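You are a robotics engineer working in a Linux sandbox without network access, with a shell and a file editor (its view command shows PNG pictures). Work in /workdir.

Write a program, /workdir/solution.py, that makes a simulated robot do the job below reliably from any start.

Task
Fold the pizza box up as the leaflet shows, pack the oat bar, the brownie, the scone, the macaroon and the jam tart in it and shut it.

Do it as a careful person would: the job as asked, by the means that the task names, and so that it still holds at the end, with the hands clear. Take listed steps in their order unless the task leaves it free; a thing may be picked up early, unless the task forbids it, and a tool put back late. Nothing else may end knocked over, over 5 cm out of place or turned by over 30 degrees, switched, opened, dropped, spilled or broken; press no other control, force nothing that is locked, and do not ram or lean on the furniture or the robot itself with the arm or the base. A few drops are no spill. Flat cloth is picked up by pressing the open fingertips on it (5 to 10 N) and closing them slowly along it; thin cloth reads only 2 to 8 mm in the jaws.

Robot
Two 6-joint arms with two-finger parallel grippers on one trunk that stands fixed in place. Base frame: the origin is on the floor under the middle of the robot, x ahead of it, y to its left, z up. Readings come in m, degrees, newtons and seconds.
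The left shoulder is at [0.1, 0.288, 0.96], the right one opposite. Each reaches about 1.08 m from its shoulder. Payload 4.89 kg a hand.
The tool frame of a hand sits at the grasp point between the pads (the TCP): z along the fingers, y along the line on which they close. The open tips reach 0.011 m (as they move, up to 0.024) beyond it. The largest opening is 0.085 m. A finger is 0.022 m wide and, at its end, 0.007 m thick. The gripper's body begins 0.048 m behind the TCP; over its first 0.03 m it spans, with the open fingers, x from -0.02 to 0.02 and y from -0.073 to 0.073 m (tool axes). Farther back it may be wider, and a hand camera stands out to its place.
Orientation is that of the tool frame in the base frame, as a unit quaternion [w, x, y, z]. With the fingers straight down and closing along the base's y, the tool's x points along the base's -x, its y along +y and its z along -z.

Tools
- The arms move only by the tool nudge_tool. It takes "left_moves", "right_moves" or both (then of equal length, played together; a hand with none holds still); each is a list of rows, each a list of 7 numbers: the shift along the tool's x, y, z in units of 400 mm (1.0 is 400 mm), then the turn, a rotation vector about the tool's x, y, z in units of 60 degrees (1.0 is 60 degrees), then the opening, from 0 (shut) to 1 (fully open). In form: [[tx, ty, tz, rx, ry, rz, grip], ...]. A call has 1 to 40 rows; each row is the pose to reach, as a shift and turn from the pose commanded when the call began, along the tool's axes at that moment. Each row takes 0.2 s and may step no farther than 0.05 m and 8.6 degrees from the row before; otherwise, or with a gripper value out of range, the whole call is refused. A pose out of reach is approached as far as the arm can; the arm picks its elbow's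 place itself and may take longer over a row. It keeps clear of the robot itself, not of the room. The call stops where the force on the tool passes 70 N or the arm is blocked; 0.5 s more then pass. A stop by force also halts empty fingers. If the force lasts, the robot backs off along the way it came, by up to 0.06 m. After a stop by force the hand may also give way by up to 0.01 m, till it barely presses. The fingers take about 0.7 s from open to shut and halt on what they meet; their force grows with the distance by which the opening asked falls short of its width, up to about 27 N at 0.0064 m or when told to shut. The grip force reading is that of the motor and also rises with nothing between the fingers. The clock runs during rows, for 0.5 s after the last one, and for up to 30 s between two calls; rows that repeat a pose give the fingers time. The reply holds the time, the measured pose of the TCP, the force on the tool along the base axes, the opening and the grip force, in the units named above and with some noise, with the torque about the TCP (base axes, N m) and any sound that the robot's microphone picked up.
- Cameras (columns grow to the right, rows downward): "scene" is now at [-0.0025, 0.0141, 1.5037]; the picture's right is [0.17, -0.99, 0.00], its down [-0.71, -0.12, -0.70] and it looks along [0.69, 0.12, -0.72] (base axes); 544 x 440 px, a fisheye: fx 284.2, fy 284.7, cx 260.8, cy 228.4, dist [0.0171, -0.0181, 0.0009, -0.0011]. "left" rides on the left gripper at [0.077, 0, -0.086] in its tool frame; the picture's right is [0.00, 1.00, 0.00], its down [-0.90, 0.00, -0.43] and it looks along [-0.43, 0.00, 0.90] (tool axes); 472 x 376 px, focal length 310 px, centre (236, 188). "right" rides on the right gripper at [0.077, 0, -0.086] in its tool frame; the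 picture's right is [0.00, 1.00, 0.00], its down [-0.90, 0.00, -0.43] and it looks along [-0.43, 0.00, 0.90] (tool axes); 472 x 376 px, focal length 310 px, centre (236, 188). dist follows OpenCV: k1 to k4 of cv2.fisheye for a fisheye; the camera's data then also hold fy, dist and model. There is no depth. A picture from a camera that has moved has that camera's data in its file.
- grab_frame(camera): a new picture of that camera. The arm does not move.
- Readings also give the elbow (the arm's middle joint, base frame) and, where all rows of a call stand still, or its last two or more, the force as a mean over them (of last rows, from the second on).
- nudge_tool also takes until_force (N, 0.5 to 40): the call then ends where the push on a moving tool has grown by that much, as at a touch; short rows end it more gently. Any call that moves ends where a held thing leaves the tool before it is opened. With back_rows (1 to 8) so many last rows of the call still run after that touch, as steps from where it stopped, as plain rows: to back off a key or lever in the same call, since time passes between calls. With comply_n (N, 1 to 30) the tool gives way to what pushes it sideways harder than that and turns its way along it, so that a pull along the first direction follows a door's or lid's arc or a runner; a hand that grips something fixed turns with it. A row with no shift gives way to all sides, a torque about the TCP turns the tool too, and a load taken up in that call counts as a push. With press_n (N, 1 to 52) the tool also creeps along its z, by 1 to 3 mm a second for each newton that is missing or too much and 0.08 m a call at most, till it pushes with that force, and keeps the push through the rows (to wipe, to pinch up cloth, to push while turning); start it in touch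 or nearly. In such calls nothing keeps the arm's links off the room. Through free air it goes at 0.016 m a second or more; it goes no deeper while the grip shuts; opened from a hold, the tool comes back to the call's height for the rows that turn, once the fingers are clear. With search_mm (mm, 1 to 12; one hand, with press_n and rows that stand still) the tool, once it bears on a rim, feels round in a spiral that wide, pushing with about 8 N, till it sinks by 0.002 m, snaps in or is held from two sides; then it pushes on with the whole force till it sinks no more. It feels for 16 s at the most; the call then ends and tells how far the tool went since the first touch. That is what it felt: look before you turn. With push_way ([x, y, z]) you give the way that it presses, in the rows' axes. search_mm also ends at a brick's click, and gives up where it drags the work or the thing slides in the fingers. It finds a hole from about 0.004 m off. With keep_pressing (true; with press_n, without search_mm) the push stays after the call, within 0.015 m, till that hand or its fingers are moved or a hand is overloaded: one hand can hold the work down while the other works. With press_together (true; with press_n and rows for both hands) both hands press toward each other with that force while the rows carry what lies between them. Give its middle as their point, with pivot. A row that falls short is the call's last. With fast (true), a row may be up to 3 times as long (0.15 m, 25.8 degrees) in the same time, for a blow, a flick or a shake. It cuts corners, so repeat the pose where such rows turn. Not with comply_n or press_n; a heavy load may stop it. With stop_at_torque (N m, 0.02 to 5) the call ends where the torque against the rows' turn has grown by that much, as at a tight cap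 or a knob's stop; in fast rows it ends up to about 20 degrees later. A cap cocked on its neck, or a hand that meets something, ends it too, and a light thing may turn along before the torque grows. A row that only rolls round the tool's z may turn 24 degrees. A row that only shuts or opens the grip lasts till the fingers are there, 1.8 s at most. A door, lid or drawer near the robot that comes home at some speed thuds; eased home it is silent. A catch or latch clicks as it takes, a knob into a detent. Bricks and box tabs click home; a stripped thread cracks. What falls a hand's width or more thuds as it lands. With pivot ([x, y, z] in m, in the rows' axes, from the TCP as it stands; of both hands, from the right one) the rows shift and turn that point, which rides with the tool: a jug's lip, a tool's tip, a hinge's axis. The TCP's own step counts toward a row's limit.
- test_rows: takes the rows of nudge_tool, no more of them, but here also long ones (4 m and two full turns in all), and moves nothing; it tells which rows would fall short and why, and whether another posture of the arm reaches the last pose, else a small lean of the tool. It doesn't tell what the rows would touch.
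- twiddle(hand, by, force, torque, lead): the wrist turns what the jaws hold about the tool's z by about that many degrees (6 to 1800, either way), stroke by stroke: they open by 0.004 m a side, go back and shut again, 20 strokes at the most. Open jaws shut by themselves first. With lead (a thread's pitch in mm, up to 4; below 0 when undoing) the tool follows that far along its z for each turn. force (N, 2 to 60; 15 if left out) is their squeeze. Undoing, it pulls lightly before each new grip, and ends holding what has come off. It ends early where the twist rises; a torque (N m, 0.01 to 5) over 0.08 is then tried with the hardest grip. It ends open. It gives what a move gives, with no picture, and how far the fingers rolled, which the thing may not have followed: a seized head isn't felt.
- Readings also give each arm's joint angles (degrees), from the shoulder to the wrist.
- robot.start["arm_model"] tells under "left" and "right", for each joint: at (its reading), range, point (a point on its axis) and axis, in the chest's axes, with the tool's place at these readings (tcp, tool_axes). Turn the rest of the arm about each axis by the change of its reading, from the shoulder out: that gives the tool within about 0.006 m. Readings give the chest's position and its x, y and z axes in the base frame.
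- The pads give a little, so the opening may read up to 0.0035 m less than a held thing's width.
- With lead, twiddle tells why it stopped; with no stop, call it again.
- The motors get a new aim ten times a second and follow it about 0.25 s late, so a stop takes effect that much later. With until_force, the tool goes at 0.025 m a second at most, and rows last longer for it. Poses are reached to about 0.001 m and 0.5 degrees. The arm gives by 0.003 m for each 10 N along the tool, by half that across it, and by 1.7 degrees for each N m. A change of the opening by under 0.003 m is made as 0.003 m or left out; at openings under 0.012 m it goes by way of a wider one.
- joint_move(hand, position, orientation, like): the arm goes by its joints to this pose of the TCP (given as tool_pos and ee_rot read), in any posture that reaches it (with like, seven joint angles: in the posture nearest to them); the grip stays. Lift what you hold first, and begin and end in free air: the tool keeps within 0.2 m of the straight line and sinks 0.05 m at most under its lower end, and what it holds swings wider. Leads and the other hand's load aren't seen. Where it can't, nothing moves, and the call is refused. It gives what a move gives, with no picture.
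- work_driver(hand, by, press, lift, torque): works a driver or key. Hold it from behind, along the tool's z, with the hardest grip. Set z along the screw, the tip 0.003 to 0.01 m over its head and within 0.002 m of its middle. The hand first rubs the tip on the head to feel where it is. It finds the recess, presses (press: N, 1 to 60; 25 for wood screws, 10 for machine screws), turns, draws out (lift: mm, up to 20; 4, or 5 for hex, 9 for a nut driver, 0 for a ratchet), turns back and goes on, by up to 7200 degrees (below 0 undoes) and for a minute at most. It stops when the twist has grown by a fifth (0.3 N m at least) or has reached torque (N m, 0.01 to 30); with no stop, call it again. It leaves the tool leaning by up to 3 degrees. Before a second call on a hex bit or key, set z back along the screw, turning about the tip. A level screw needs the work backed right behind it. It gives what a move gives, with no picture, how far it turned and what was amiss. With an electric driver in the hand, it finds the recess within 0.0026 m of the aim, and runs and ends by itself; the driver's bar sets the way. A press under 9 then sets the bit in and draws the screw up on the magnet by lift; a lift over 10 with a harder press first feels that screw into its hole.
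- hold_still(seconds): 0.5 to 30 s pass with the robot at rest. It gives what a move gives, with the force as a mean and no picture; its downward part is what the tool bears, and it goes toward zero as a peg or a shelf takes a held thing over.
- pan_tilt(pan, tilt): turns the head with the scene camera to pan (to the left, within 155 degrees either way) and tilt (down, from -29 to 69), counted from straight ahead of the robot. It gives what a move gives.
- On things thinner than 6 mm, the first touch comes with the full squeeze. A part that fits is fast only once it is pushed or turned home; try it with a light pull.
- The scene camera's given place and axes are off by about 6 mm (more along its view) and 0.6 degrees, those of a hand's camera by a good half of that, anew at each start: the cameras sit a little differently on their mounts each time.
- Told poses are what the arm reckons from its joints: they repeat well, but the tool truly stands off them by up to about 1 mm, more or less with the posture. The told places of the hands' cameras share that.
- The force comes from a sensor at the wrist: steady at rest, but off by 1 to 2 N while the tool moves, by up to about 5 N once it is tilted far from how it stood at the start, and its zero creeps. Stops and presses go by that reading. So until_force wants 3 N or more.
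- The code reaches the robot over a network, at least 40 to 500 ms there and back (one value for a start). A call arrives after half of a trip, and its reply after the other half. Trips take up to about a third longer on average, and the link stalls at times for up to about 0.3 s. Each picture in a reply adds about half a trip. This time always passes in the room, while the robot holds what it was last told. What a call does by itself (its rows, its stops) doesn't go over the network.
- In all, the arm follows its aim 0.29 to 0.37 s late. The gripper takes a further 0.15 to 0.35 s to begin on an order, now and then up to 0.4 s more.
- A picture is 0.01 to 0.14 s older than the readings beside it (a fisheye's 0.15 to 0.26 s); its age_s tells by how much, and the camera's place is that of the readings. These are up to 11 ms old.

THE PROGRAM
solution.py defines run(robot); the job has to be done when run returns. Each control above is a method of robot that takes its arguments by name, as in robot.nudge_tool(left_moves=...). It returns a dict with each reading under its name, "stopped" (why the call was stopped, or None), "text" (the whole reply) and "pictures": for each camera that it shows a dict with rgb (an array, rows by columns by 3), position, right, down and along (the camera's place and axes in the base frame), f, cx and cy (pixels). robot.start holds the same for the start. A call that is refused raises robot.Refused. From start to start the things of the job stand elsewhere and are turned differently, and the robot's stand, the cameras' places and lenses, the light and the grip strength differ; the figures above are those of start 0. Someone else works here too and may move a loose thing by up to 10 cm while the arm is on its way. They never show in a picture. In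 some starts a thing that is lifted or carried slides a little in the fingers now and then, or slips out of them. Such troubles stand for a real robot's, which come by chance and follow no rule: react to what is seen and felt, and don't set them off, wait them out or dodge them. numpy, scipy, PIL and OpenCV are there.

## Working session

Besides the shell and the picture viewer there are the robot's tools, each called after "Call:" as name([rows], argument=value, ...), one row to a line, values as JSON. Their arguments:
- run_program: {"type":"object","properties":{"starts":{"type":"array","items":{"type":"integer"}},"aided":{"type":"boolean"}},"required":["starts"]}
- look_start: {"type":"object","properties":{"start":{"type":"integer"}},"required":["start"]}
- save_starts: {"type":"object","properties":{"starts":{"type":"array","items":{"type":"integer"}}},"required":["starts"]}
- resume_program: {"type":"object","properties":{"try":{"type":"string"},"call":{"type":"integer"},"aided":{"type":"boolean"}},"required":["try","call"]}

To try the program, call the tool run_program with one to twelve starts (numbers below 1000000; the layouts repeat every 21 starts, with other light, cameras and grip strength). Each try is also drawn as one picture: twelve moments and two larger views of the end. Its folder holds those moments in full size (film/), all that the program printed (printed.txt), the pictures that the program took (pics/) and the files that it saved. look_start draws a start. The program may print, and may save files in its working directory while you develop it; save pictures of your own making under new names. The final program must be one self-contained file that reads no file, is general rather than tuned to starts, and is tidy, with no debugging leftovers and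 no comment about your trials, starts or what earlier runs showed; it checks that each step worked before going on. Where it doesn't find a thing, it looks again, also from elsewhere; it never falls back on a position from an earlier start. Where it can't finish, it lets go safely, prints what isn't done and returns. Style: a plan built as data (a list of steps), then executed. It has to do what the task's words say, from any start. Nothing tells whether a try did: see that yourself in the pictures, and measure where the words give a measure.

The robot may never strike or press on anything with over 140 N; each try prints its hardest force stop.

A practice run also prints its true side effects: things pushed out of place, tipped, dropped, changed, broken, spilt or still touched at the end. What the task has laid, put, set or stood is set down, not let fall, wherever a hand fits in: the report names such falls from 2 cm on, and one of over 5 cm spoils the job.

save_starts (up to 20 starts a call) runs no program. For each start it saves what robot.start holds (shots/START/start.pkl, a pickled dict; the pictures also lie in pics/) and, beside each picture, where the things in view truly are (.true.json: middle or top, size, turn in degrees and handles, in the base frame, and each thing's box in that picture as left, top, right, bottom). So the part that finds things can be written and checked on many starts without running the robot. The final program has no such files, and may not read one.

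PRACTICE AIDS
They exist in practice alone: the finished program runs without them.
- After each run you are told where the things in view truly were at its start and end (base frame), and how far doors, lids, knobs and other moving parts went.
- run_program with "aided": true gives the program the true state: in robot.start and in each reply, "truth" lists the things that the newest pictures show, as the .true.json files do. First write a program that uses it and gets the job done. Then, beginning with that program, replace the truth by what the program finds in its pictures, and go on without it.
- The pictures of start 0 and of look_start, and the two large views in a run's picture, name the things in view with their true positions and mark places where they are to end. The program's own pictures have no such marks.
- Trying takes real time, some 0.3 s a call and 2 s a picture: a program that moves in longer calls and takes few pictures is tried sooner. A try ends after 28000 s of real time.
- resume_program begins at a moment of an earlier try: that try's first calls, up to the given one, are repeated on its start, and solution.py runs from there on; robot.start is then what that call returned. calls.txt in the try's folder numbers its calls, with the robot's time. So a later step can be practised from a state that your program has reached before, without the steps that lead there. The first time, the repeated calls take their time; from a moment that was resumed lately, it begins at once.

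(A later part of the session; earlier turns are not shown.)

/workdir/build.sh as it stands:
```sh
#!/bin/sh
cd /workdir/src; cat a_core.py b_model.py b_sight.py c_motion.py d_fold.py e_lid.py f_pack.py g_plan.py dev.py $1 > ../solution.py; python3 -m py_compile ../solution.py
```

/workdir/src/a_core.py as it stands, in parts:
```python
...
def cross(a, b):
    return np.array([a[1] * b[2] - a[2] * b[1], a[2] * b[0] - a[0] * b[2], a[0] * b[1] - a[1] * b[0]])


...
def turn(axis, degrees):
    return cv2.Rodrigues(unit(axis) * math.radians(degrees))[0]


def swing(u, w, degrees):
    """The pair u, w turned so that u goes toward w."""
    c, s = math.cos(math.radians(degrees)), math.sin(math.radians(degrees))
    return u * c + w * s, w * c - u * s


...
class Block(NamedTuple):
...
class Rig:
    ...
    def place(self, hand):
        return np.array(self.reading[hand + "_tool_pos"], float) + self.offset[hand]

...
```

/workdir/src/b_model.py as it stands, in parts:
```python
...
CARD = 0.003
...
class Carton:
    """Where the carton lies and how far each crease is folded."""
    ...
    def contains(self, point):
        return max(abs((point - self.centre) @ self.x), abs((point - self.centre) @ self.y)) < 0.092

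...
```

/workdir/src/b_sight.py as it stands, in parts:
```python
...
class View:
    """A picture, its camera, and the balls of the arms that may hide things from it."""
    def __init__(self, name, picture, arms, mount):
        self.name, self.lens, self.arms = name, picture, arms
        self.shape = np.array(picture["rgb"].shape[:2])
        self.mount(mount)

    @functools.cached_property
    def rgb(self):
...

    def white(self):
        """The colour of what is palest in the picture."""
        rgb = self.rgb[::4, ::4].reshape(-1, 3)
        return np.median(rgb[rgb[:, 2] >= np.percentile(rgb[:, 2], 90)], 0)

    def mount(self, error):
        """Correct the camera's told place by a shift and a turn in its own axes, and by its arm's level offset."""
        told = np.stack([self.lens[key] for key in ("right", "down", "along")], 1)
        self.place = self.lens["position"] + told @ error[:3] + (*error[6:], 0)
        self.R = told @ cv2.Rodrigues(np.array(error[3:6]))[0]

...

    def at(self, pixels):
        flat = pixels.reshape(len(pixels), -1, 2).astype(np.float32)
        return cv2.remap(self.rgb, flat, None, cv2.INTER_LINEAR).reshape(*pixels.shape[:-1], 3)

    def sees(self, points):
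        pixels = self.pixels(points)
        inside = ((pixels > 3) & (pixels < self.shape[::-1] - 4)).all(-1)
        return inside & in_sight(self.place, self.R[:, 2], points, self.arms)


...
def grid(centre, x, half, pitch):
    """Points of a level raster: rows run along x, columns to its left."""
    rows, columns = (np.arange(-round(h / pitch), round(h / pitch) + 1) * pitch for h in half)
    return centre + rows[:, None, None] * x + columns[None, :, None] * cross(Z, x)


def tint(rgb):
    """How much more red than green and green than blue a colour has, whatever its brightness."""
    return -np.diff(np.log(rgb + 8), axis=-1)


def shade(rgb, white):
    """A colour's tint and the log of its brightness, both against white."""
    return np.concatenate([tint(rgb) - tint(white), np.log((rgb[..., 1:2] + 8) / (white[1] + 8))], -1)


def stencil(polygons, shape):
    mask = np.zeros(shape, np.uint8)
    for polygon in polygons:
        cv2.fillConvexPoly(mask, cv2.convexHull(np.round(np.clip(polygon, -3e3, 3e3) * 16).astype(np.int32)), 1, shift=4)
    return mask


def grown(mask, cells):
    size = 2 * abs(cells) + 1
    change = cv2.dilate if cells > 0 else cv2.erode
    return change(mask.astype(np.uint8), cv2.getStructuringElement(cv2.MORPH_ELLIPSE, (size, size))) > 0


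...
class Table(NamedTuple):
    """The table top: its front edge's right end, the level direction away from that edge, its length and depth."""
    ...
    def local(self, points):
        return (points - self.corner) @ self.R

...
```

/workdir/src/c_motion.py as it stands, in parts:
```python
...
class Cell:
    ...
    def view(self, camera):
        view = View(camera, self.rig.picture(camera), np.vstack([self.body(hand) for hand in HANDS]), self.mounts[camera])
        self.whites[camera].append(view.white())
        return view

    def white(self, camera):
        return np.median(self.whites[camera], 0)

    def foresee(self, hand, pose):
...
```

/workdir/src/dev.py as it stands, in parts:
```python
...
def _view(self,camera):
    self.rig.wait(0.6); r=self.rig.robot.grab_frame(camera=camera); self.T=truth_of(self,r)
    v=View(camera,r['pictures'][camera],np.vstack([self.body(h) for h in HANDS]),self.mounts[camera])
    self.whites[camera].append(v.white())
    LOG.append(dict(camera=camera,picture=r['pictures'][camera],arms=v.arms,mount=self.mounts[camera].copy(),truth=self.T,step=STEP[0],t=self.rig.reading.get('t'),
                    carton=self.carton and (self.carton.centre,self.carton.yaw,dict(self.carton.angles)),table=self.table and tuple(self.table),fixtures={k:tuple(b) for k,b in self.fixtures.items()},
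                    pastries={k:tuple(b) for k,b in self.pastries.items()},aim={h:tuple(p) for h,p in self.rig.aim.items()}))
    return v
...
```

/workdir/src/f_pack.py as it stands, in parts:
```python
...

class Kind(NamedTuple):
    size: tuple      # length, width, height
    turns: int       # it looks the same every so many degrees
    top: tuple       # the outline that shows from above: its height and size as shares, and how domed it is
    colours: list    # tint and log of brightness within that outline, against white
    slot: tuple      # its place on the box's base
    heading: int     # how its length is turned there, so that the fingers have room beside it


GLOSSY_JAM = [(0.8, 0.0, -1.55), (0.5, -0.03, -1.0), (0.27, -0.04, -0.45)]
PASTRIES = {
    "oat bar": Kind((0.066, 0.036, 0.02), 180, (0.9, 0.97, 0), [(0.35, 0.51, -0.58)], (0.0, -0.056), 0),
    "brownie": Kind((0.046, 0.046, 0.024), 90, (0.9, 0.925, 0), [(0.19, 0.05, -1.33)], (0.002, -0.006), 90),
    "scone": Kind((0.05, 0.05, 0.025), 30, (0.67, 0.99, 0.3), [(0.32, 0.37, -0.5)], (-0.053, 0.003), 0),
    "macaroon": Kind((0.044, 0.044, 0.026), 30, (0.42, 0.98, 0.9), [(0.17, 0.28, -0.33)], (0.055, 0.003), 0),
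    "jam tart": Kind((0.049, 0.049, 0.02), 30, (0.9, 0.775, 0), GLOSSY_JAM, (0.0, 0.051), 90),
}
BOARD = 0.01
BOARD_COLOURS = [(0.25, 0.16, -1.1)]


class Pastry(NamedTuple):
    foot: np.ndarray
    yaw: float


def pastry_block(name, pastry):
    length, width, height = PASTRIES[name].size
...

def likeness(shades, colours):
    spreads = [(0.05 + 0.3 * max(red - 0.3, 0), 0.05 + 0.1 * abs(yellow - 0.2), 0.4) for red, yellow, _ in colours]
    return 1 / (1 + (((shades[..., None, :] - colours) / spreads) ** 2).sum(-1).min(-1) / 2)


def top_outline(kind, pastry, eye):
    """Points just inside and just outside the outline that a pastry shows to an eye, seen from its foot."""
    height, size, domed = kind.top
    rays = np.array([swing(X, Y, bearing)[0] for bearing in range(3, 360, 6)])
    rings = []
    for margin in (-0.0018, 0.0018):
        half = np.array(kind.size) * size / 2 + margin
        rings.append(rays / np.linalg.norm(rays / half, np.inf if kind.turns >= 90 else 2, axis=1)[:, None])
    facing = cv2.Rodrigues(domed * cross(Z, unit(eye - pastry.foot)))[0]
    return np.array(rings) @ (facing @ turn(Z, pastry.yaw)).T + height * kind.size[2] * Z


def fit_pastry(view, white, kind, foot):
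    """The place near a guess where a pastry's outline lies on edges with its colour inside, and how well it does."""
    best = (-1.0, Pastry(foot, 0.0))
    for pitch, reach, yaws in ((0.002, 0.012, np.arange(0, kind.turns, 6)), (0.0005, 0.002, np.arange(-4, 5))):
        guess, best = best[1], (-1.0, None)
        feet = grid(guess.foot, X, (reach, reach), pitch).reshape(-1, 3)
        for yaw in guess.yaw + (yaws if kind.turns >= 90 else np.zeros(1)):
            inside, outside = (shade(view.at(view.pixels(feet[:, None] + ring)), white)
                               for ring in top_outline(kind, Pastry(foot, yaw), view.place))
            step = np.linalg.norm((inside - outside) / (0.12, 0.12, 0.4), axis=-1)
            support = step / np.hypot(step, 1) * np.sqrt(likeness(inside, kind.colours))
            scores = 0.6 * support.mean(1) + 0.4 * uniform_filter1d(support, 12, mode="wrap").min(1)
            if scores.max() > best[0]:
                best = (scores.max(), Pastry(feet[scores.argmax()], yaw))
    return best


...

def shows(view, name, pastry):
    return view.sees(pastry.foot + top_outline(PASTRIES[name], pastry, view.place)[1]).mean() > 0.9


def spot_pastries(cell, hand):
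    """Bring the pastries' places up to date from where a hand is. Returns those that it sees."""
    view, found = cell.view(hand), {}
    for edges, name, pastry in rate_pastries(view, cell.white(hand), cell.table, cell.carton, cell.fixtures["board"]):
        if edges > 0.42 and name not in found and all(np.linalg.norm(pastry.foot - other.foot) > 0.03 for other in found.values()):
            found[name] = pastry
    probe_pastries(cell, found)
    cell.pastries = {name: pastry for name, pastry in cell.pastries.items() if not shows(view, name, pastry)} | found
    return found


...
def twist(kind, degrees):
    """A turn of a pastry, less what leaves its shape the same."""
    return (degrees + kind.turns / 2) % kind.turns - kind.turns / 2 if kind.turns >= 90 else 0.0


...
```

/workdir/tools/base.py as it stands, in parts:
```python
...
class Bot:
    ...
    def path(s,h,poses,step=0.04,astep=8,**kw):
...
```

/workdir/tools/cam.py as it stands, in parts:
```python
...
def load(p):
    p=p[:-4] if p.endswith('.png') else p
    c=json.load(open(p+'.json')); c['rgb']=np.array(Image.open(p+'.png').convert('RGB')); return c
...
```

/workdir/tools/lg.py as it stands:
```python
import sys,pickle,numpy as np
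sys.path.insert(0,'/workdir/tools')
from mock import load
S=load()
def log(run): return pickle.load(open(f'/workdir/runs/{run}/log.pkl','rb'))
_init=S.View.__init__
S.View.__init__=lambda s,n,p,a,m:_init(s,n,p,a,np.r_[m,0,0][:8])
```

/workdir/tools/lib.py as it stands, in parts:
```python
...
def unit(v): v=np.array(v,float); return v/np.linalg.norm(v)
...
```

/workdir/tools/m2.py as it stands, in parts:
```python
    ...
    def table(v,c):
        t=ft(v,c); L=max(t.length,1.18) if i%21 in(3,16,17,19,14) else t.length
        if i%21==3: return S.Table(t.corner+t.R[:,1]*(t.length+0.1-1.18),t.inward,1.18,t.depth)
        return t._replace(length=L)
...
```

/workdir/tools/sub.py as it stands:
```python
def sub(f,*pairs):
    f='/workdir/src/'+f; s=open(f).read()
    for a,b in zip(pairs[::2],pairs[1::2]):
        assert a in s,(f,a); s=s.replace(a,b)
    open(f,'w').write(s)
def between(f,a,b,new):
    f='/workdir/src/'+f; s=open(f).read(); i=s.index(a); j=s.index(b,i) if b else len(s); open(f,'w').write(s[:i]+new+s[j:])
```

```bash
cd /workdir && cat > /tmp/e.py <<'EOF'
import sys; sys.path.insert(0,'/workdir/tools')
from sub import *
between('b_sight.py','    def white(self):','    def mount(','''    def palest(self):
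        rgb = self.rgb[::4, ::4].reshape(-1, 3)
        return np.median(rgb[rgb[:, 2] >= np.percentile(rgb[:, 2], 90)], 0)

    @functools.cached_property
    def shades(self):
        """Against white: red less green and green less blue, which glare leaves alone, and the log of brightness."""
        rgb = (self.rgb + 4) / (np.float32(self.white) + 4)
        return np.dstack([-np.diff(rgb), np.log(rgb[..., 1])])

    @functools.cached_property
    def looks(self):
        """Hue in degrees, the logs of colourfulness and of brightness, and how mottled the picture is."""
        red, yellow, bright = cv2.split(cv2.GaussianBlur(self.shades, (0, 0), 0.8))
        blue = np.log(self.rgb[..., 2] + 4)
        grain = cv2.GaussianBlur(np.minimum(np.abs(blue - cv2.GaussianBlur(blue, (0, 0), 2.5)), 0.08), (0, 0), 2)
        return np.dstack([np.degrees(np.arctan2(yellow, red)), np.log(np.hypot(red, yellow) + 1e-4), bright, grain])

''')
sub('b_sight.py','''        self.mount(mount)

''','''        self.white = None
        self.mount(mount)

''','''    def at(self, pixels):
        flat = pixels.reshape(len(pixels), -1, 2).astype(np.float32)
        return cv2.remap(self.rgb, flat, None, cv2.INTER_LINEAR).reshape(*pixels.shape[:-1], 3)
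''','''    def at(self, pixels, layers=None):
        flat = pixels.reshape(len(pixels), -1, 2).astype(np.float32)
        layers = self.rgb if layers is None else layers
        return cv2.remap(layers, flat, None, cv2.INTER_LINEAR).reshape(pixels.shape[:-1] + layers.shape[2:])
''')
between('b_sight.py','def shade(rgb, white)','def stencil(','')
sub('c_motion.py','''        self.whites[camera].append(view.white())
        return view

    def white(self, camera):
        return np.median(self.whites[camera], 0)
''','''        self.whites[camera].append(view.palest())
        view.white = np.median(self.whites[camera], 0)
        return view
''')
sub('dev.py',"self.whites[camera].append(v.white())","self.whites[camera].append(v.palest()); v.white=np.median(self.whites[camera],0)")
between('f_pack.py','class Kind(','class Pastry(','''class Kind(NamedTuple):
    size: tuple      # length, width, height
    turns: int       # it looks the same every so many degrees
    top: tuple       # the outline that shows from above: its height and size as shares, and how domed it is
    looks: tuple     # within that outline: ranges of hue, colourfulness and brightness, and the least grain
    slot: tuple      # its place on the box's base
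    heading: int     # how its length is turned there, so that the fingers have room beside it
    squeeze: float   # by how much the fingers shut on it: enough to hold it, too little to dent it


PASTRIES = {
    "oat bar": Kind((0.066, 0.036, 0.02), 180, (0.9, 0.97, 0), ((39, 50), (0.25, 0.46), (0.36, 0.9), 0.03),
                    (0.0, -0.056), 0, 0.0031),
    "brownie": Kind((0.046, 0.046, 0.024), 90, (0.9, 0.925, 0), ((-6, 15), (0.027, 0.075), (0.15, 0.65), 0.035),
                    (0.002, -0.006), 90, 0.0055),
    "scone": Kind((0.05, 0.05, 0.025), 30, (0.67, 0.99, 0.3), ((32, 42), (0.22, 0.38), (0.38, 0.85), 0.022),
                  (-0.053, 0.003), 0, 0.0062),
    "macaroon": Kind((0.044, 0.044, 0.026), 30, (0.42, 0.98, 0.9), ((49, 85), (0.15, 0.31), (0.45, 1.1), 0.045),
                     (0.055, 0.003), 0, 0.0031),
    "jam tart": Kind((0.049, 0.049, 0.02), 30, (0.9, 0.775, 0), ((-14, 2), (0.12, 0.45), (0.12, 1.1), 0.0),
                     (0.0, 0.051), 90, 0.0062),
}
BOARD = 0.01
WOOD = ((18, 30), (0.08, 0.19), (0.2, 0.6), 0.0)


''')
between('f_pack.py','def likeness(','def top_outline(','''def likeness(view, hue, colourful, bright, grain):
    """For each pixel, from 0 to 1: how well its looks keep within these ranges."""
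    low, high = np.float32([hue, np.log(colourful), np.log(bright), (grain, 1)]).T
    beyond = (view.looks - np.clip(view.looks, low, high)) / np.float32([4, 0.16, 0.2, 0.01])
    return 1 / (1 + (beyond ** 2).sum(-1))


''')
between('f_pack.py','def fit_pastry(','def shows(','''def fit_pastry(view, kind, alike, foot):
    """The place near a guess where a pastry's outline lies on edges with its looks inside, and how well it does."""
    best = (-1.0, Pastry(foot, 0.0))
    for pitch, reach, yaws in ((0.002, 0.01, np.arange(0, kind.turns, 6)), (0.0005, 0.002, np.arange(-4, 5))):
        guess, best = best[1], (-1.0, None)
        feet = grid(guess.foot, X, (reach, reach), pitch).reshape(-1, 3)
        for yaw in guess.yaw + (yaws if kind.turns >= 90 else np.zeros(1)):
            rings = top_outline(kind, Pastry(foot, yaw), view.place)
            core, inside, outside = (view.pixels(feet[:, None] + ring) for ring in rings)
            step = np.linalg.norm((view.at(inside, view.shades) - view.at(outside, view.shades)) / (0.05, 0.05, 0.35), axis=-1)
            support = step / np.hypot(step, 1) * np.sqrt(view.at(inside, alike))
            scores = 0.6 * support.mean(1) + 0.4 * uniform_filter1d(support, 12, mode="wrap").min(1)
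            scores *= np.sqrt(view.at(core, alike).mean(1))
            if scores.max() > best[0]:
                best = (scores.max(), Pastry(feet[scores.argmax()], yaw))
    return best


def rate_pastries(view, table, carton, board):
    """Patches of a view that look like a pastry, each with how well its outline fits; the likeliest first."""
    pitch, top = 0.003, table.corner[2]
    points = grid(table.corner + table.R @ (table.depth / 2, table.length / 2, 0.028), table.inward,
                  (table.depth / 2 + 0.02, table.length / 2), pitch)
    pixels, seen = view.pixels(points), view.sees(points) & (np.linalg.norm(points - view.place, axis=-1) < 0.42)
    radius = np.linalg.norm(grid(np.zeros(3), X, (0.045, 0.045), pitch), axis=-1)
    core, ring = (mask / mask.sum() for mask in (np.maximum(0.027 - np.maximum(radius, 0.015), 0), abs(radius - 0.04) < 0.006))
    wood = cv2.filter2D(view.at(pixels, likeness(view, *WOOD)), -1, ring)
    whole, rated = grown(seen, -6) & (table.local(points)[..., 0] < table.depth - 0.02), []
    for name, kind in PASTRIES.items():
        alike = likeness(view, *kind.looks)
        scores = cv2.filter2D(view.at(pixels, alike), -1, core - 0.5 * ring) * whole
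        for _ in range(3):
            k = np.unravel_index(scores.argmax(), scores.shape)
            if scores[k] < 0.2:
                break
            on_board = wood[k] > 0.4 or (np.abs((points[k] - board.centre) @ board.R) < board.half)[:2].all()
            floor = top + (CARD if carton.contains(points[k]) else BOARD * on_board)
            ray = points[k] - view.place
            foot = view.place + ray * (floor + 0.8 * kind.size[2] - view.place[2]) / ray[2]
            score, pastry = fit_pastry(view, kind, alike, np.array([*foot[:2], floor]))
            if shows(view, name, pastry):
                rated.append((score, name, pastry))
            scores[np.linalg.norm(points - points[k], axis=-1) < 0.03] = 0
    return sorted(rated, key=lambda entry: -entry[0])


''')
sub('f_pack.py','"""Points just inside and just outside the','"""Points well inside, just inside and just outside the','for margin in (-0.0018, 0.0018)','for margin in (-0.006, -0.0018, 0.0018)','view.place)[1]).mean() > 0.9','view.place)[-1]).mean() > 0.9',
 'rate_pastries(view, cell.white(hand), cell.table','rate_pastries(view, cell.table')
EOF
python3 /tmp/e.py && ./build.sh && cat > tools/pdata.py <<'EOF'
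import sys,glob,json,pickle,os,collections; sys.path.insert(0,'/workdir/tools')
from lg import *
def views(prefixes=()):
    for f in sorted(glob.glob('/workdir/runs/*/log.pkl')):
        run=f.split('/')[-2]
        if int(run[:3])<34 or prefixes and not any(a in run for a in prefixes): continue
        W=collections.defaultdict(list)
        for k,e in enumerate(pickle.load(open(f,'rb'))):
            if run.startswith('043') and k>=12: continue
            v=S.View(e['camera'],e['picture'],e['arms'],e['mount']); W[v.name].append(v.palest()); v.white=np.median(W[v.name],0)
            if e['camera']!='scene' and e['step'][:4]!='shut' and any(n in e['truth'] for n in S.PASTRIES) and e['carton']:
                yield f'{run}:{k}',v,e['truth'],e
def found(v,e):
    F={}
    for edges,n,p in S.rate_pastries(v,S.Table(*e['table']),S.Carton(*e['carton']),S.Block(*e['fixtures']['board'])):
        if n not in F and all(np.linalg.norm(p.foot-o[1].foot)>0.03 for o in F.values()): F[n]=(edges,p)
    return F
EOF
cat > tools/p1.py <<'EOF'
import sys; sys.path.insert(0,'/workdir/tools')
from pdata import *
import time,multiprocessing as mp,cv2
cv2.setNumThreads(1)
def work(run):
    out=[]
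    for tag,v,T,e in views([run+'/'][:0]+[run]):
        if tag.split(':')[0]!=run: continue
        F=found(v,e)
        for n,k in S.PASTRIES.items():
            t=T.get(n); p=t and np.array([*t['centre'][:2],t['foot_top_z'][0]])
            vis=bool(t) and p[2]<0.756 and np.linalg.norm(p-v.place)<0.4 and v.sees(S.grid(p+[0,0,0.015],S.X,(0.025,0.025),0.025)).all()
            if n in F:
                ed,pa=F[n]; err=(pa.foot-p)*1000 if t else np.full(3,999.); out.append((tag,n,vis,float(ed),err,S.twist(k,pa.yaw-t['yaw']) if t else 0,e['step'],t and p[2]>0.756))
            elif vis: out.append((tag,n,vis,0,np.full(3,np.nan),0,e['step'],False))
    return out
runs=[f.split('/')[-2] for f in sorted(glob.glob('/workdir/runs/*/log.pkl'))]; runs=[r for r in runs if int(r[:3])>=34 and (len(sys.argv)<2 or any(r.startswith(a) for a in sys.argv[1:]))]
t0=time.time(); out=sum(mp.Pool(2).map(work,runs,1),[]); print(round(time.time()-t0),'s')
d=lambda r:float(np.hypot(*r[4][:2])); q=lambda a,ps=(0,3,10,50,90):np.percentile(a,ps).round(2).tolist() if len(a) else []
for n in S.PASTRIES:
    R=[r for r in out if r[1]==n and not r[7]]
    good=[r for r in R if d(r)<15 and r[2]]; part=[r for r in R if d(r)<15 and not r[2]]; bad=[r for r in R if d(r)>=15]; miss=[r for r in R if r[2] and not d(r)<15]
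    print(n,'good',len(good),'score',q([r[3] for r in good]),'err',q([d(r) for r in good],(50,90,100)),'yaw',q([abs(r[5]) for r in good],(50,90,100)),'z>3',sum(abs(r[4][2])>3 for r in good))
    print('    partial',len(part),q([d(r) for r in part],(50,90,100)),'false',len(bad),[(r[0][1:],round(r[3],2)) for r in sorted(bad,key=lambda r:-r[3])[:3]],'miss',len(miss),[r[0][1:] for r in miss[:5]])
    print('    low',[(r[0][1:],round(r[3],2),round(d(r),1)) for r in sorted(good,key=lambda r:r[3])[:3]],'err',[(r[0][1:],round(r[3],2),round(d(r),1)) for r in sorted(good+part,key=lambda r:-d(r))[:3]])
EOF
cat > tools/p2.py <<'EOF'
"""p2.py tag/name ...: crops with true (green) and found (red) outlines"""
import sys; sys.path.insert(0,'/workdir/tools')
from pdata import *
from PIL import Image,ImageDraw
V={x[0]:x for x in views([a.split(':')[0] for a in sys.argv[1:]])}; ims=[]
for a in sys.argv[1:]:
    tag,n=a.split('/'); tag=[t for t in V if t.endswith(tag)][0]; n=[k for k in S.PASTRIES if k.startswith(n)][0]; _,v,T,e=V[tag]; k=S.PASTRIES[n]
    f=found(v,e).get(n); f=f and f[1]
    t=T.get(n); tp=t and S.Pastry(np.array([*t['centre'][:2],t['foot_top_z'][0]]),t['yaw'])
    c=v.pixels((f or tp).foot+[0,0,0.012]); h=0.06*310/np.linalg.norm((f or tp).foot-v.place); s=125/h
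    im=Image.fromarray(np.asarray(v.lens['rgb'],np.uint8)).transform((250,250),Image.EXTENT,(c[0]-h+.5,c[1]-h+.5,c[0]+h+.5,c[1]+h+.5),Image.BICUBIC); d=ImageDraw.Draw(im)
    for p,col in ((tp,(0,255,0)),(f,(255,0,0))):
        if p:
            for q in (v.pixels(p.foot+S.top_outline(k,p,v.place)[1:].mean(0))-c+h)*s: d.ellipse([q[0]-1,q[1]-1,q[0]+1,q[1]+1],fill=col)
    d.text((2,2),a,fill=(255,255,0)); ims.append(im)
Wd=Image.new('RGB',(1250,250*((len(ims)+4)//5)))
for i,im in enumerate(ims): Wd.paste(im,(250*(i%5),250*(i//5)))
Wd.save('/workdir/view/a.png')
EOF
export OMP_NUM_THREADS=1 OPENBLAS_NUM_THREADS=1; python3 tools/p1.py
```

```text
75 s
oat bar good 135 score [0.2, 0.73, 0.83, 0.93, 0.96] err [1.18, 1.9, 10.17] yaw [1.0, 1.0, 2.0] z>3 0
    partial 4 [1.26, 1.56, 1.69] false 24 [('49_start5:39', 0.36), ('49_start5:35', 0.35), ('47_start4:32', 0.32)] miss 2 ['47_start3:18', '47_start4:32']
    low [('47_start5:71', 0.2, 10.2), ('47_start4:10', 0.4, 1.1), ('49_start5:24', 0.65, 0.9)] err [('47_start5:71', 0.2, 10.2), ('42_start10:43', 0.96, 3.5), ('47_start4:71', 0.95, 3.0)]
brownie good 126 score [0.25, 0.26, 0.35, 0.54, 0.69] err [1.15, 4.06, 6.26] yaw [1.0, 3.5, 25.0] z>3 0
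    partial 9 [0.82, 1.22, 1.3] false 23 [('42_start20:73', 0.13), ('47_start3:50', 0.12), ('34_start0:52', 0.12)] miss 0 []
    low [('47_start3:22', 0.25, 4.8), ('47_start3:35', 0.25, 2.6), ('47_start3:43', 0.26, 3.3)] err [('49_start5:20', 0.47, 6.3), ('49_start5:39', 0.42, 5.3), ('49_start5:35', 0.41, 5.2)]
scone good 106 score [0.48, 0.52, 0.59, 0.8, 0.9] err [1.33, 2.16, 3.81] yaw [0.0, 0.0, 0.0] z>3 0
    partial 6 [1.25, 1.79, 1.97] false 57 [('42_start20:46', 0.27), ('42_start10:45', 0.2), ('47_start4:68', 0.19)] miss 0 []
    low [('47_start2:24', 0.48, 0.5), ('47_start2:54', 0.51, 1.9), ('47_start2:41', 0.52, 2.4)] err [('49_start5:21', 0.64, 3.8), ('49_start5:13', 0.56, 3.8), ('49_start5:18', 0.63, 3.7)]
macaroon good 107 score [0.41, 0.52, 0.64, 0.86, 0.94] err [1.13, 2.31, 3.06] yaw [0.0, 0.0, 0.0] z>3 0
    partial 10 [2.71, 7.31, 7.85] false 270 [('42_start20:11', 0.27), ('34_start20:2', 0.26), ('42_start20:2', 0.26)] miss 0 []
    low [('42_start20:69', 0.41, 1.4), ('47_start2:35', 0.47, 3.1), ('47_start2:34', 0.49, 2.4)] err [('47_start4:41', 0.61, 7.9), ('47_start4:54', 0.68, 7.2), ('47_start5:69', 0.53, 4.2)]
jam tart good 67 score [0.47, 0.53, 0.57, 0.78, 0.93] err [0.81, 1.97, 3.21] yaw [0.0, 0.0, 0.0] z>3 0
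    partial 13 [0.6, 1.08, 1.31] false 0 [] miss 0 []
    low [('42_start20:76', 0.47, 0.8), ('47_start4:53', 0.5, 1.4), ('49_start5:37', 0.53, 1.1)] err [('47_start4:52', 0.64, 3.2), ('47_start4:39', 0.9, 3.0), ('42_start10:43', 0.7, 2.8)]
```

```bash
cd /workdir && python3 tools/p2.py 47_start5:71/oat 47_start4:10/oat 47_start4:32/oat 49_start5:39/oat 49_start5:35/oat 47_start3:22/bro 49_start5:20/bro 49_start5:39/bro 49_start5:8/bro 42_start20:76/bro 47_start4:41/mac 42_start20:69/mac 42_start20:11/mac 47_start2:24/sco 49_start5:13/sco
```

```text
(no output)
```

View /workdir/view/a.png

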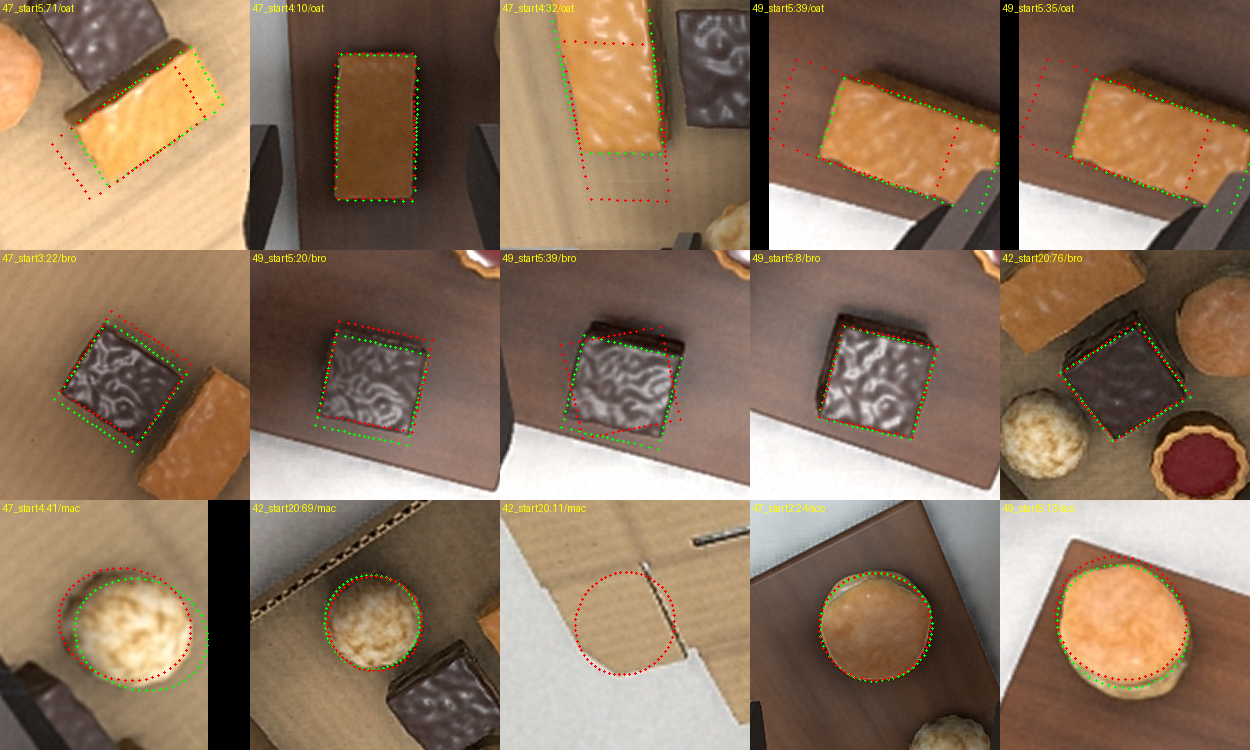

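```bash
cd /workdir && cat > /tmp/e.py <<'EOF'
import sys; sys.path.insert(0,'/workdir/tools')
from sub import *
sub('f_pack.py','((39, 50), (0.25, 0.46), (0.36, 0.9), 0.03)','((39, 56), (0.26, 0.48), (0.33, 1.05), 0.015)',
 '((-6, 15), (0.027, 0.075), (0.15, 0.65), 0.035)','((-20, 17), (0.022, 0.085), (0.13, 0.7), 0.03)',
 '((32, 42), (0.22, 0.38), (0.38, 0.85), 0.022)','((32, 44), (0.21, 0.39), (0.34, 0.95), 0.018)')
EOF
python3 /tmp/e.py && ./build.sh; export OMP_NUM_THREADS=1 OPENBLAS_NUM_THREADS=1; python3 tools/p1.py
```

```text
109 s
oat bar good 135 score [0.41, 0.76, 0.84, 0.94, 0.97] err [1.17, 2.03, 5.5] yaw [1.0, 1.0, 2.0] z>3 0
    partial 4 [0.96, 1.52, 1.69] false 207 [('47_start4:32', 0.39), ('34_start10:8', 0.29), ('47_start6:5', 0.28)] miss 2 ['47_start3:18', '47_start4:32']
    low [('47_start4:10', 0.41, 1.1), ('47_start5:71', 0.47, 5.5), ('43_start31:9', 0.69, 0.1)] err [('47_start5:71', 0.47, 5.5), ('42_start10:43', 0.97, 3.5), ('47_start4:71', 0.95, 3.0)]
brownie good 126 score [0.28, 0.3, 0.44, 0.61, 0.76] err [1.19, 3.9, 6.62] yaw [1.0, 2.0, 17.0] z>3 0
    partial 8 [0.82, 1.2, 1.3] false 53 [('47_start4:65', 0.17), ('47_start3:50', 0.16), ('34_start20:50', 0.16)] miss 0 []
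    low [('47_start3:40', 0.28, 4.4), ('47_start3:32', 0.3, 4.3), ('47_start3:21', 0.3, 4.1)] err [('49_start5:20', 0.53, 6.6), ('49_start5:39', 0.52, 5.7), ('47_start3:22', 0.3, 4.8)]
scone good 106 score [0.55, 0.62, 0.67, 0.85, 0.93] err [1.3, 2.22, 3.77] yaw [0.0, 0.0, 0.0] z>3 0
    partial 7 [1.39, 2.02, 2.1] false 248 [('47_start4:53', 0.58), ('42_start20:46', 0.33), ('47_start4:68', 0.28)] miss 0 []
    low [('47_start2:24', 0.55, 0.5), ('47_start5:10', 0.59, 1.5), ('42_start10:44', 0.6, 2.3)] err [('49_start5:13', 0.7, 3.8), ('49_start5:18', 0.75, 3.7), ('49_start5:21', 0.76, 3.3)]
macaroon good 107 score [0.41, 0.52, 0.64, 0.86, 0.94] err [1.13, 2.31, 3.06] yaw [0.0, 0.0, 0.0] z>3 0
    partial 10 [2.71, 7.31, 7.85] false 263 [('42_start20:11', 0.27), ('34_start20:2', 0.26), ('42_start20:2', 0.26)] miss 0 []
    low [('42_start20:69', 0.41, 1.4), ('47_start2:35', 0.47, 3.1), ('47_start2:34', 0.49, 2.4)] err [('47_start4:41', 0.61, 7.9), ('47_start4:54', 0.68, 7.2), ('47_start5:69', 0.53, 4.2)]
jam tart good 66 score [0.47, 0.53, 0.58, 0.79, 0.93] err [0.81, 1.97, 3.21] yaw [0.0, 0.0, 0.0] z>3 0
    partial 13 [0.6, 1.08, 1.31] false 0 [] miss 1 ['47_start4:53']
    low [('42_start20:76', 0.47, 0.8), ('49_start5:37', 0.53, 1.1), ('42_start20:77', 0.53, 0.7)] err [('47_start4:52', 0.64, 3.2), ('47_start4:39', 0.9, 3.0), ('42_start10:43', 0.7, 2.8)]
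```

```bash
cd /workdir && cat > /tmp/e.py <<'EOF'
import sys; sys.path.insert(0,'/workdir/tools')
from sub import *
between('f_pack.py','def top_outline(','def fit_pastry(','''def top_outline(kind, pastry, eye):
    """Points all over, just inside and just outside the outline that a pastry shows to an eye, seen from its foot."""
    height, size, domed = kind.top
    rays = np.array([swing(X, Y, bearing)[0] for bearing in range(3, 360, 6)])
    halves = np.array(kind.size) * size / 2 + np.array([-0.0018, 0.0018])[:, None, None]
    inside, outside = rays / np.linalg.norm(rays / halves, np.inf if kind.turns >= 90 else 2, axis=2, keepdims=True)
    rings = np.array([inside * np.resize([0.25, 0.45, 0.65, 0.8], (len(rays), 1)), inside, outside])
    facing = cv2.Rodrigues(domed * cross(Z, unit(eye - pastry.foot)))[0]
    return rings @ (facing @ turn(Z, pastry.yaw)).T + height * kind.size[2] * Z


''')
sub('f_pack.py','np.sqrt(view.at(core, alike).mean(1))','view.at(core, alike).mean(1) ** 0.7')
EOF
python3 /tmp/e.py && ./build.sh; export OMP_NUM_THREADS=1 OPENBLAS_NUM_THREADS=1; python3 tools/p1.py
```

```text
110 s
oat bar good 135 score [0.39, 0.76, 0.84, 0.93, 0.97] err [1.17, 2.03, 5.01] yaw [1.0, 1.0, 3.0] z>3 0
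    partial 4 [0.96, 1.52, 1.69] false 213 [('47_start4:32', 0.4), ('47_start6:5', 0.27), ('34_start20:29', 0.27)] miss 2 ['47_start3:18', '47_start4:32']
    low [('47_start4:10', 0.39, 1.1), ('47_start5:71', 0.4, 5.0), ('43_start31:9', 0.66, 0.1)] err [('47_start5:71', 0.4, 5.0), ('42_start10:43', 0.97, 3.5), ('47_start4:71', 0.95, 3.0)]
brownie good 126 score [0.31, 0.33, 0.41, 0.61, 0.75] err [1.14, 3.69, 12.31] yaw [1.0, 2.0, 9.0] z>3 0
    partial 8 [0.82, 1.2, 1.3] false 52 [('42_start20:73', 0.13), ('47_start3:50', 0.11), ('47_start5:70', 0.1)] miss 0 []
    low [('47_start3:40', 0.31, 4.4), ('47_start3:43', 0.32, 3.0), ('47_start3:32', 0.33, 4.3)] err [('49_start5:35', 0.55, 12.3), ('49_start5:39', 0.56, 12.3), ('49_start5:20', 0.53, 6.6)]
scone good 106 score [0.57, 0.62, 0.67, 0.85, 0.93] err [1.31, 2.22, 3.77] yaw [0.0, 0.0, 0.0] z>3 0
    partial 7 [1.39, 2.02, 2.1] false 248 [('42_start20:46', 0.33), ('47_start4:68', 0.24), ('42_start10:45', 0.24)] miss 0 []
    low [('47_start2:24', 0.57, 0.5), ('47_start5:10', 0.58, 1.5), ('42_start10:44', 0.6, 2.3)] err [('49_start5:13', 0.7, 3.8), ('49_start5:18', 0.76, 3.7), ('49_start5:21', 0.76, 3.3)]
macaroon good 107 score [0.43, 0.49, 0.59, 0.82, 0.9] err [1.15, 2.37, 3.29] yaw [0.0, 0.0, 0.0] z>3 0
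    partial 10 [2.71, 7.35, 8.26] false 264 [('34_start20:7', 0.16), ('47_start3:7', 0.16), ('42_start20:7', 0.16)] miss 0 []
    low [('42_start20:69', 0.43, 1.4), ('47_start2:35', 0.46, 3.1), ('47_start5:71', 0.48, 1.8)] err [('47_start4:41', 0.61, 8.3), ('47_start4:54', 0.66, 7.2), ('47_start5:56', 0.55, 4.6)]
jam tart good 67 score [0.29, 0.41, 0.55, 0.78, 0.93] err [0.82, 1.97, 3.21] yaw [0.0, 0.0, 0.0] z>3 0
    partial 13 [0.6, 1.08, 1.31] false 0 [] miss 0 []
    low [('47_start4:30', 0.29, 0.5), ('47_start4:63', 0.39, 1.3), ('47_start4:50', 0.41, 1.3)] err [('47_start4:52', 0.64, 3.2), ('47_start4:39', 0.9, 3.0), ('42_start10:43', 0.7, 2.8)]
```

```bash
cd /workdir && cat > /tmp/e.py <<'EOF'
import sys; sys.path.insert(0,'/workdir/tools')
from sub import *
sub('f_pack.py','((-14, 2), (0.12, 0.45), (0.12, 1.1), 0.0)','((-25, 3), (0.08, 0.45), (0.12, 1.15), 0.0)',
'''            support = step / np.hypot(step, 1) * np.sqrt(view.at(inside, alike))
''','''            support = step / np.hypot(step, 1) * np.sqrt(view.at(inside, alike)) * (1 - kind.apart * view.at(2 * outside - inside, alike))
''','''    squeeze: float   # by how much the fingers shut on it: enough to hold it, too little to dent it
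''','''    squeeze: float   # by how much the fingers shut on it: enough to hold it, too little to dent it
    apart: float = 0.0
''','90, 0.0055)','90, 0.0055, 0.8)')
EOF
python3 /tmp/e.py && ./build.sh; export OMP_NUM_THREADS=1 OPENBLAS_NUM_THREADS=1; python3 tools/p1.py | grep -A2 -E '^(brownie|jam)'
```

```text
brownie good 126 score [0.27, 0.32, 0.34, 0.53, 0.73] err [1.12, 3.25, 13.32] yaw [1.0, 2.0, 7.0] z>3 0
    partial 8 [0.82, 1.2, 1.3] false 52 [('42_start20:73', 0.11), ('47_start3:50', 0.11), ('47_start5:70', 0.1)] miss 0 []
    low [('47_start4:9', 0.27, 13.3), ('47_start3:40', 0.31, 4.4), ('42_start20:51', 0.31, 1.0)] err [('47_start4:9', 0.27, 13.3), ('49_start5:20', 0.4, 6.3), ('47_start3:22', 0.33, 4.8)]
--
jam tart good 67 score [0.4, 0.55, 0.64, 0.85, 0.95] err [0.82, 1.97, 3.21] yaw [0.0, 0.0, 0.0] z>3 0
    partial 13 [0.55, 1.07, 1.31] false 0 [] miss 0 []
    low [('47_start4:30', 0.4, 0.5), ('42_start20:76', 0.52, 0.8), ('47_start4:63', 0.55, 1.3)] err [('47_start4:52', 0.69, 3.2), ('47_start4:39', 0.92, 3.0), ('42_start10:50', 0.73, 2.7)]
```

```bash
cd /workdir && cat > /tmp/e.py <<'EOF'
import sys; sys.path.insert(0,'/workdir/tools')
from sub import *
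sub('f_pack.py',' * (1 - kind.apart * view.at(2 * outside - inside, alike))','','    apart: float = 0.0\n','','0.0055, 0.8)','0.0055)',
'''            step = np.linalg.norm((view.at(inside, view.shades) - view.at(outside, view.shades)) / (0.05, 0.05, 0.35), axis=-1)
''','''            change = (view.at(inside, view.shades) - view.at(outside, view.shades)) / (0.04, 0.04, 0.35)
            step = np.linalg.norm(uniform_filter1d(change, 5, axis=1, mode="wrap"), axis=-1)
''','((-20, 17), (0.022, 0.085)','((-20, 16), (0.022, 0.08)')
EOF
python3 /tmp/e.py && ./build.sh; export OMP_NUM_THREADS=1 OPENBLAS_NUM_THREADS=1; python3 tools/p1.py
```

```text
115 s
oat bar good 135 score [0.39, 0.78, 0.85, 0.95, 0.98] err [1.25, 2.06, 3.53] yaw [1.0, 2.0, 3.0] z>3 0
    partial 4 [0.96, 1.12, 1.13] false 214 [('47_start4:32', 0.4), ('47_start6:5', 0.29), ('34_start10:8', 0.28)] miss 2 ['47_start3:18', '47_start4:32']
    low [('47_start4:10', 0.39, 1.1), ('47_start5:71', 0.44, 3.5), ('43_start31:9', 0.67, 0.1)] err [('47_start5:71', 0.44, 3.5), ('42_start10:43', 0.98, 3.3), ('47_start4:71', 0.97, 3.0)]
brownie good 126 score [0.32, 0.34, 0.41, 0.61, 0.77] err [1.12, 4.06, 11.93] yaw [1.0, 2.0, 7.0] z>3 0
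    partial 9 [0.82, 1.19, 1.2] false 48 [('42_start20:73', 0.11), ('47_start3:50', 0.11), ('47_start5:70', 0.1)] miss 0 []
    low [('47_start3:40', 0.32, 4.4), ('47_start3:10', 0.33, 1.5), ('47_start3:32', 0.34, 4.3)] err [('49_start5:35', 0.48, 11.9), ('49_start5:39', 0.51, 10.2), ('49_start5:33', 0.5, 8.5)]
scone good 106 score [0.58, 0.63, 0.7, 0.88, 0.94] err [1.33, 2.27, 4.24] yaw [0.0, 0.0, 0.0] z>3 0
    partial 7 [1.34, 1.68, 2.1] false 246 [('42_start20:46', 0.33), ('42_start10:45', 0.24), ('47_start4:68', 0.24)] miss 0 []
    low [('47_start2:24', 0.58, 0.5), ('47_start5:10', 0.61, 1.5), ('42_start10:44', 0.62, 2.3)] err [('49_start5:13', 0.75, 4.2), ('49_start5:21', 0.81, 3.8), ('49_start5:18', 0.8, 3.7)]
macaroon good 107 score [0.44, 0.51, 0.6, 0.85, 0.91] err [1.17, 2.31, 3.29] yaw [0.0, 0.0, 0.0] z>3 0
    partial 10 [2.84, 7.8, 8.34] false 259 [('47_start3:7', 0.16), ('34_start20:7', 0.16), ('42_start20:7', 0.16)] miss 0 []
    low [('42_start20:69', 0.44, 1.2), ('47_start5:71', 0.49, 1.8), ('47_start2:35', 0.5, 3.2)] err [('47_start4:41', 0.62, 8.3), ('47_start4:54', 0.66, 7.7), ('47_start5:69', 0.52, 4.0)]
jam tart good 67 score [0.4, 0.56, 0.64, 0.86, 0.95] err [0.82, 1.97, 3.21] yaw [0.0, 0.0, 0.0] z>3 0
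    partial 13 [0.55, 1.07, 1.31] false 0 [] miss 0 []
    low [('47_start4:30', 0.4, 0.5), ('42_start20:76', 0.52, 0.8), ('47_start4:63', 0.56, 1.3)] err [('47_start4:52', 0.69, 3.2), ('47_start4:39', 0.93, 3.0), ('42_start10:50', 0.73, 2.7)]
```

```bash
cd /workdir && cat > /tmp/g.py <<'EOF'
import sys; sys.path.insert(0,'/workdir/tools')
from pdata import *
from PIL import Image
tags=sys.argv[2:]; n=[k for k in S.PASTRIES if k.startswith(sys.argv[1])][0]; k=S.PASTRIES[n]
V={x[0]:x for x in views([a.split(':')[0] for a in tags])}; W=Image.new('RGB',(220*len(tags),220*3))
for i,a in enumerate(tags):
    _,v,T,e=V[[t for t in V if t.endswith(a)][0]]; t=T[n]; p=np.array([*t['centre'][:2],t['foot_top_z'][1]-0.002]); px=v.pixels(S.grid(p,S.swing(S.X,S.Y,t['yaw'])[0],(0.044,0.044),0.0004))
    for j,im in enumerate((v.at(px),np.dstack([v.at(px,S.likeness(v,*k.looks))]*3)*255,np.dstack([v.at(px,v.shades)[...,c]*1500+40 for c in(0,1,1)]))): W.paste(Image.fromarray(np.clip(im,0,255).astype(np.uint8)),(220*i,220*j))
W.save('/workdir/view/a.png')
EOF
python3 /tmp/g.py bro 47_start3:10 49_start5:35 47_start4:9 49_start5:12 42_start20:51 42_start20:76
```

```text
(no output)
```

View /workdir/view/a.png

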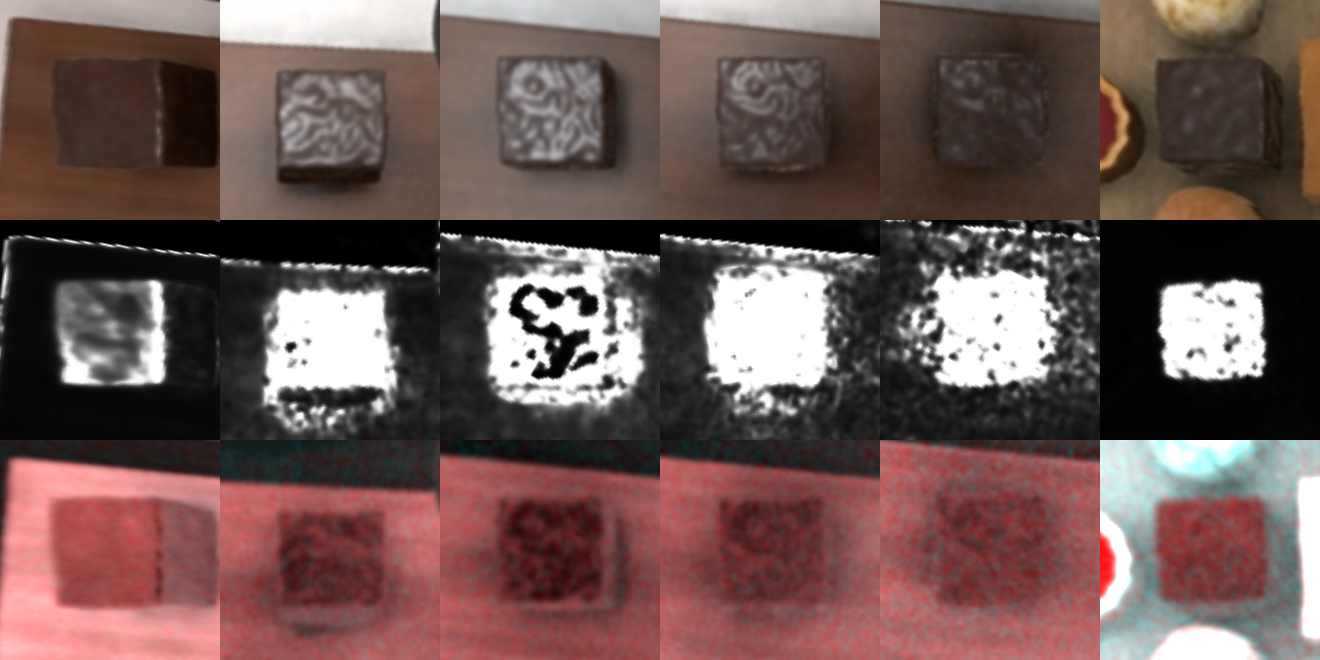

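```bash
cd /workdir && cat > /tmp/e.py <<'EOF'
import sys; sys.path.insert(0,'/workdir/tools')
from sub import *
between('b_sight.py','''    @functools.cached_property
    def shades(''','        blue = np.log(','''    @functools.cached_property
    def shades(self):
        return np.dstack([tint(self.rgb) / 0.09, np.log(self.rgb[..., 1] + 8) / 0.4])

    @functools.cached_property
    def looks(self):
        """Hue and the log of colourfulness, which glare leaves alone, the log of brightness, and the grain."""
        r, g, b = cv2.split((cv2.GaussianBlur(self.rgb, (0, 0), 0.8) + 4) / (np.float32(self.white) + 4))
''')
sub('b_sight.py','np.arctan2(yellow, red)), np.log(np.hypot(red, yellow) + 1e-4), bright, grain])','np.arctan2(g - b, r - g)), np.log(np.hypot(g - b, r - g) + 1e-4), np.log(g), grain])')
sub('f_pack.py','(view.at(inside, view.shades) - view.at(outside, view.shades)) / (0.04, 0.04, 0.35)','view.at(inside, view.shades) - view.at(outside, view.shades)',
 '((-20, 16), (0.022, 0.08), (0.13, 0.7), 0.03)','((-25, 16), (0.018, 0.08), (0.13, 0.75), 0.018)')
EOF
python3 /tmp/e.py && ./build.sh; export OMP_NUM_THREADS=1 OPENBLAS_NUM_THREADS=1; python3 tools/p1.py
```

```text
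113 s
oat bar good 135 score [0.39, 0.74, 0.81, 0.9, 0.94] err [1.26, 2.22, 4.34] yaw [1.0, 2.0, 5.0] z>3 0
    partial 4 [1.05, 1.28, 1.29] false 209 [('47_start4:32', 0.38), ('34_start10:8', 0.23), ('47_start6:5', 0.22)] miss 2 ['47_start3:18', '47_start4:32']
    low [('47_start4:10', 0.39, 1.1), ('47_start5:71', 0.44, 3.5), ('43_start31:9', 0.66, 0.1)] err [('47_start4:58', 0.91, 4.3), ('47_start4:45', 0.9, 4.0), ('47_start4:71', 0.9, 3.7)]
brownie good 126 score [0.35, 0.35, 0.44, 0.67, 0.81] err [1.15, 4.2, 9.83] yaw [1.0, 2.5, 9.0] z>3 0
    partial 9 [1.14, 1.22, 1.3] false 85 [('34_start0:37', 0.2), ('34_start20:50', 0.18), ('34_start0:24', 0.18)] miss 0 []
    low [('47_start3:20', 0.35, 5.0), ('47_start3:40', 0.35, 4.8), ('47_start3:51', 0.35, 3.1)] err [('49_start5:37', 0.49, 9.8), ('49_start5:20', 0.5, 6.3), ('49_start5:35', 0.54, 5.1)]
scone good 106 score [0.55, 0.59, 0.63, 0.8, 0.88] err [1.3, 2.22, 2.9] yaw [0.0, 0.0, 0.0] z>3 0
    partial 7 [1.23, 2.02, 2.1] false 248 [('42_start20:46', 0.42), ('47_start5:11', 0.32), ('47_start4:68', 0.23)] miss 0 []
    low [('47_start2:24', 0.55, 0.5), ('47_start5:10', 0.55, 1.9), ('42_start20:59', 0.58, 0.5)] err [('47_start3:10', 0.62, 2.9), ('49_start5:21', 0.7, 2.9), ('49_start5:13', 0.62, 2.8)]
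macaroon good 107 score [0.39, 0.42, 0.58, 0.72, 0.87] err [1.12, 2.6, 3.4] yaw [0.0, 0.0, 0.0] z>3 0
    partial 9 [2.08, 4.55, 6.85] false 263 [('47_start4:41', 0.16), ('47_start3:7', 0.14), ('34_start20:7', 0.14)] miss 0 []
    low [('47_start5:71', 0.39, 1.3), ('42_start20:69', 0.39, 1.1), ('47_start5:63', 0.4, 1.6)] err [('47_start4:54', 0.6, 6.9), ('47_start5:69', 0.48, 4.0), ('47_start5:56', 0.54, 3.8)]
jam tart good 67 score [0.4, 0.55, 0.65, 0.86, 0.96] err [0.82, 1.97, 3.21] yaw [0.0, 0.0, 0.0] z>3 0
    partial 13 [0.55, 1.07, 1.31] false 0 [] miss 0 []
    low [('47_start4:30', 0.4, 0.5), ('42_start20:76', 0.52, 0.8), ('47_start4:63', 0.55, 1.3)] err [('47_start4:52', 0.69, 3.2), ('47_start4:39', 0.93, 3.0), ('42_start10:50', 0.73, 2.7)]
```

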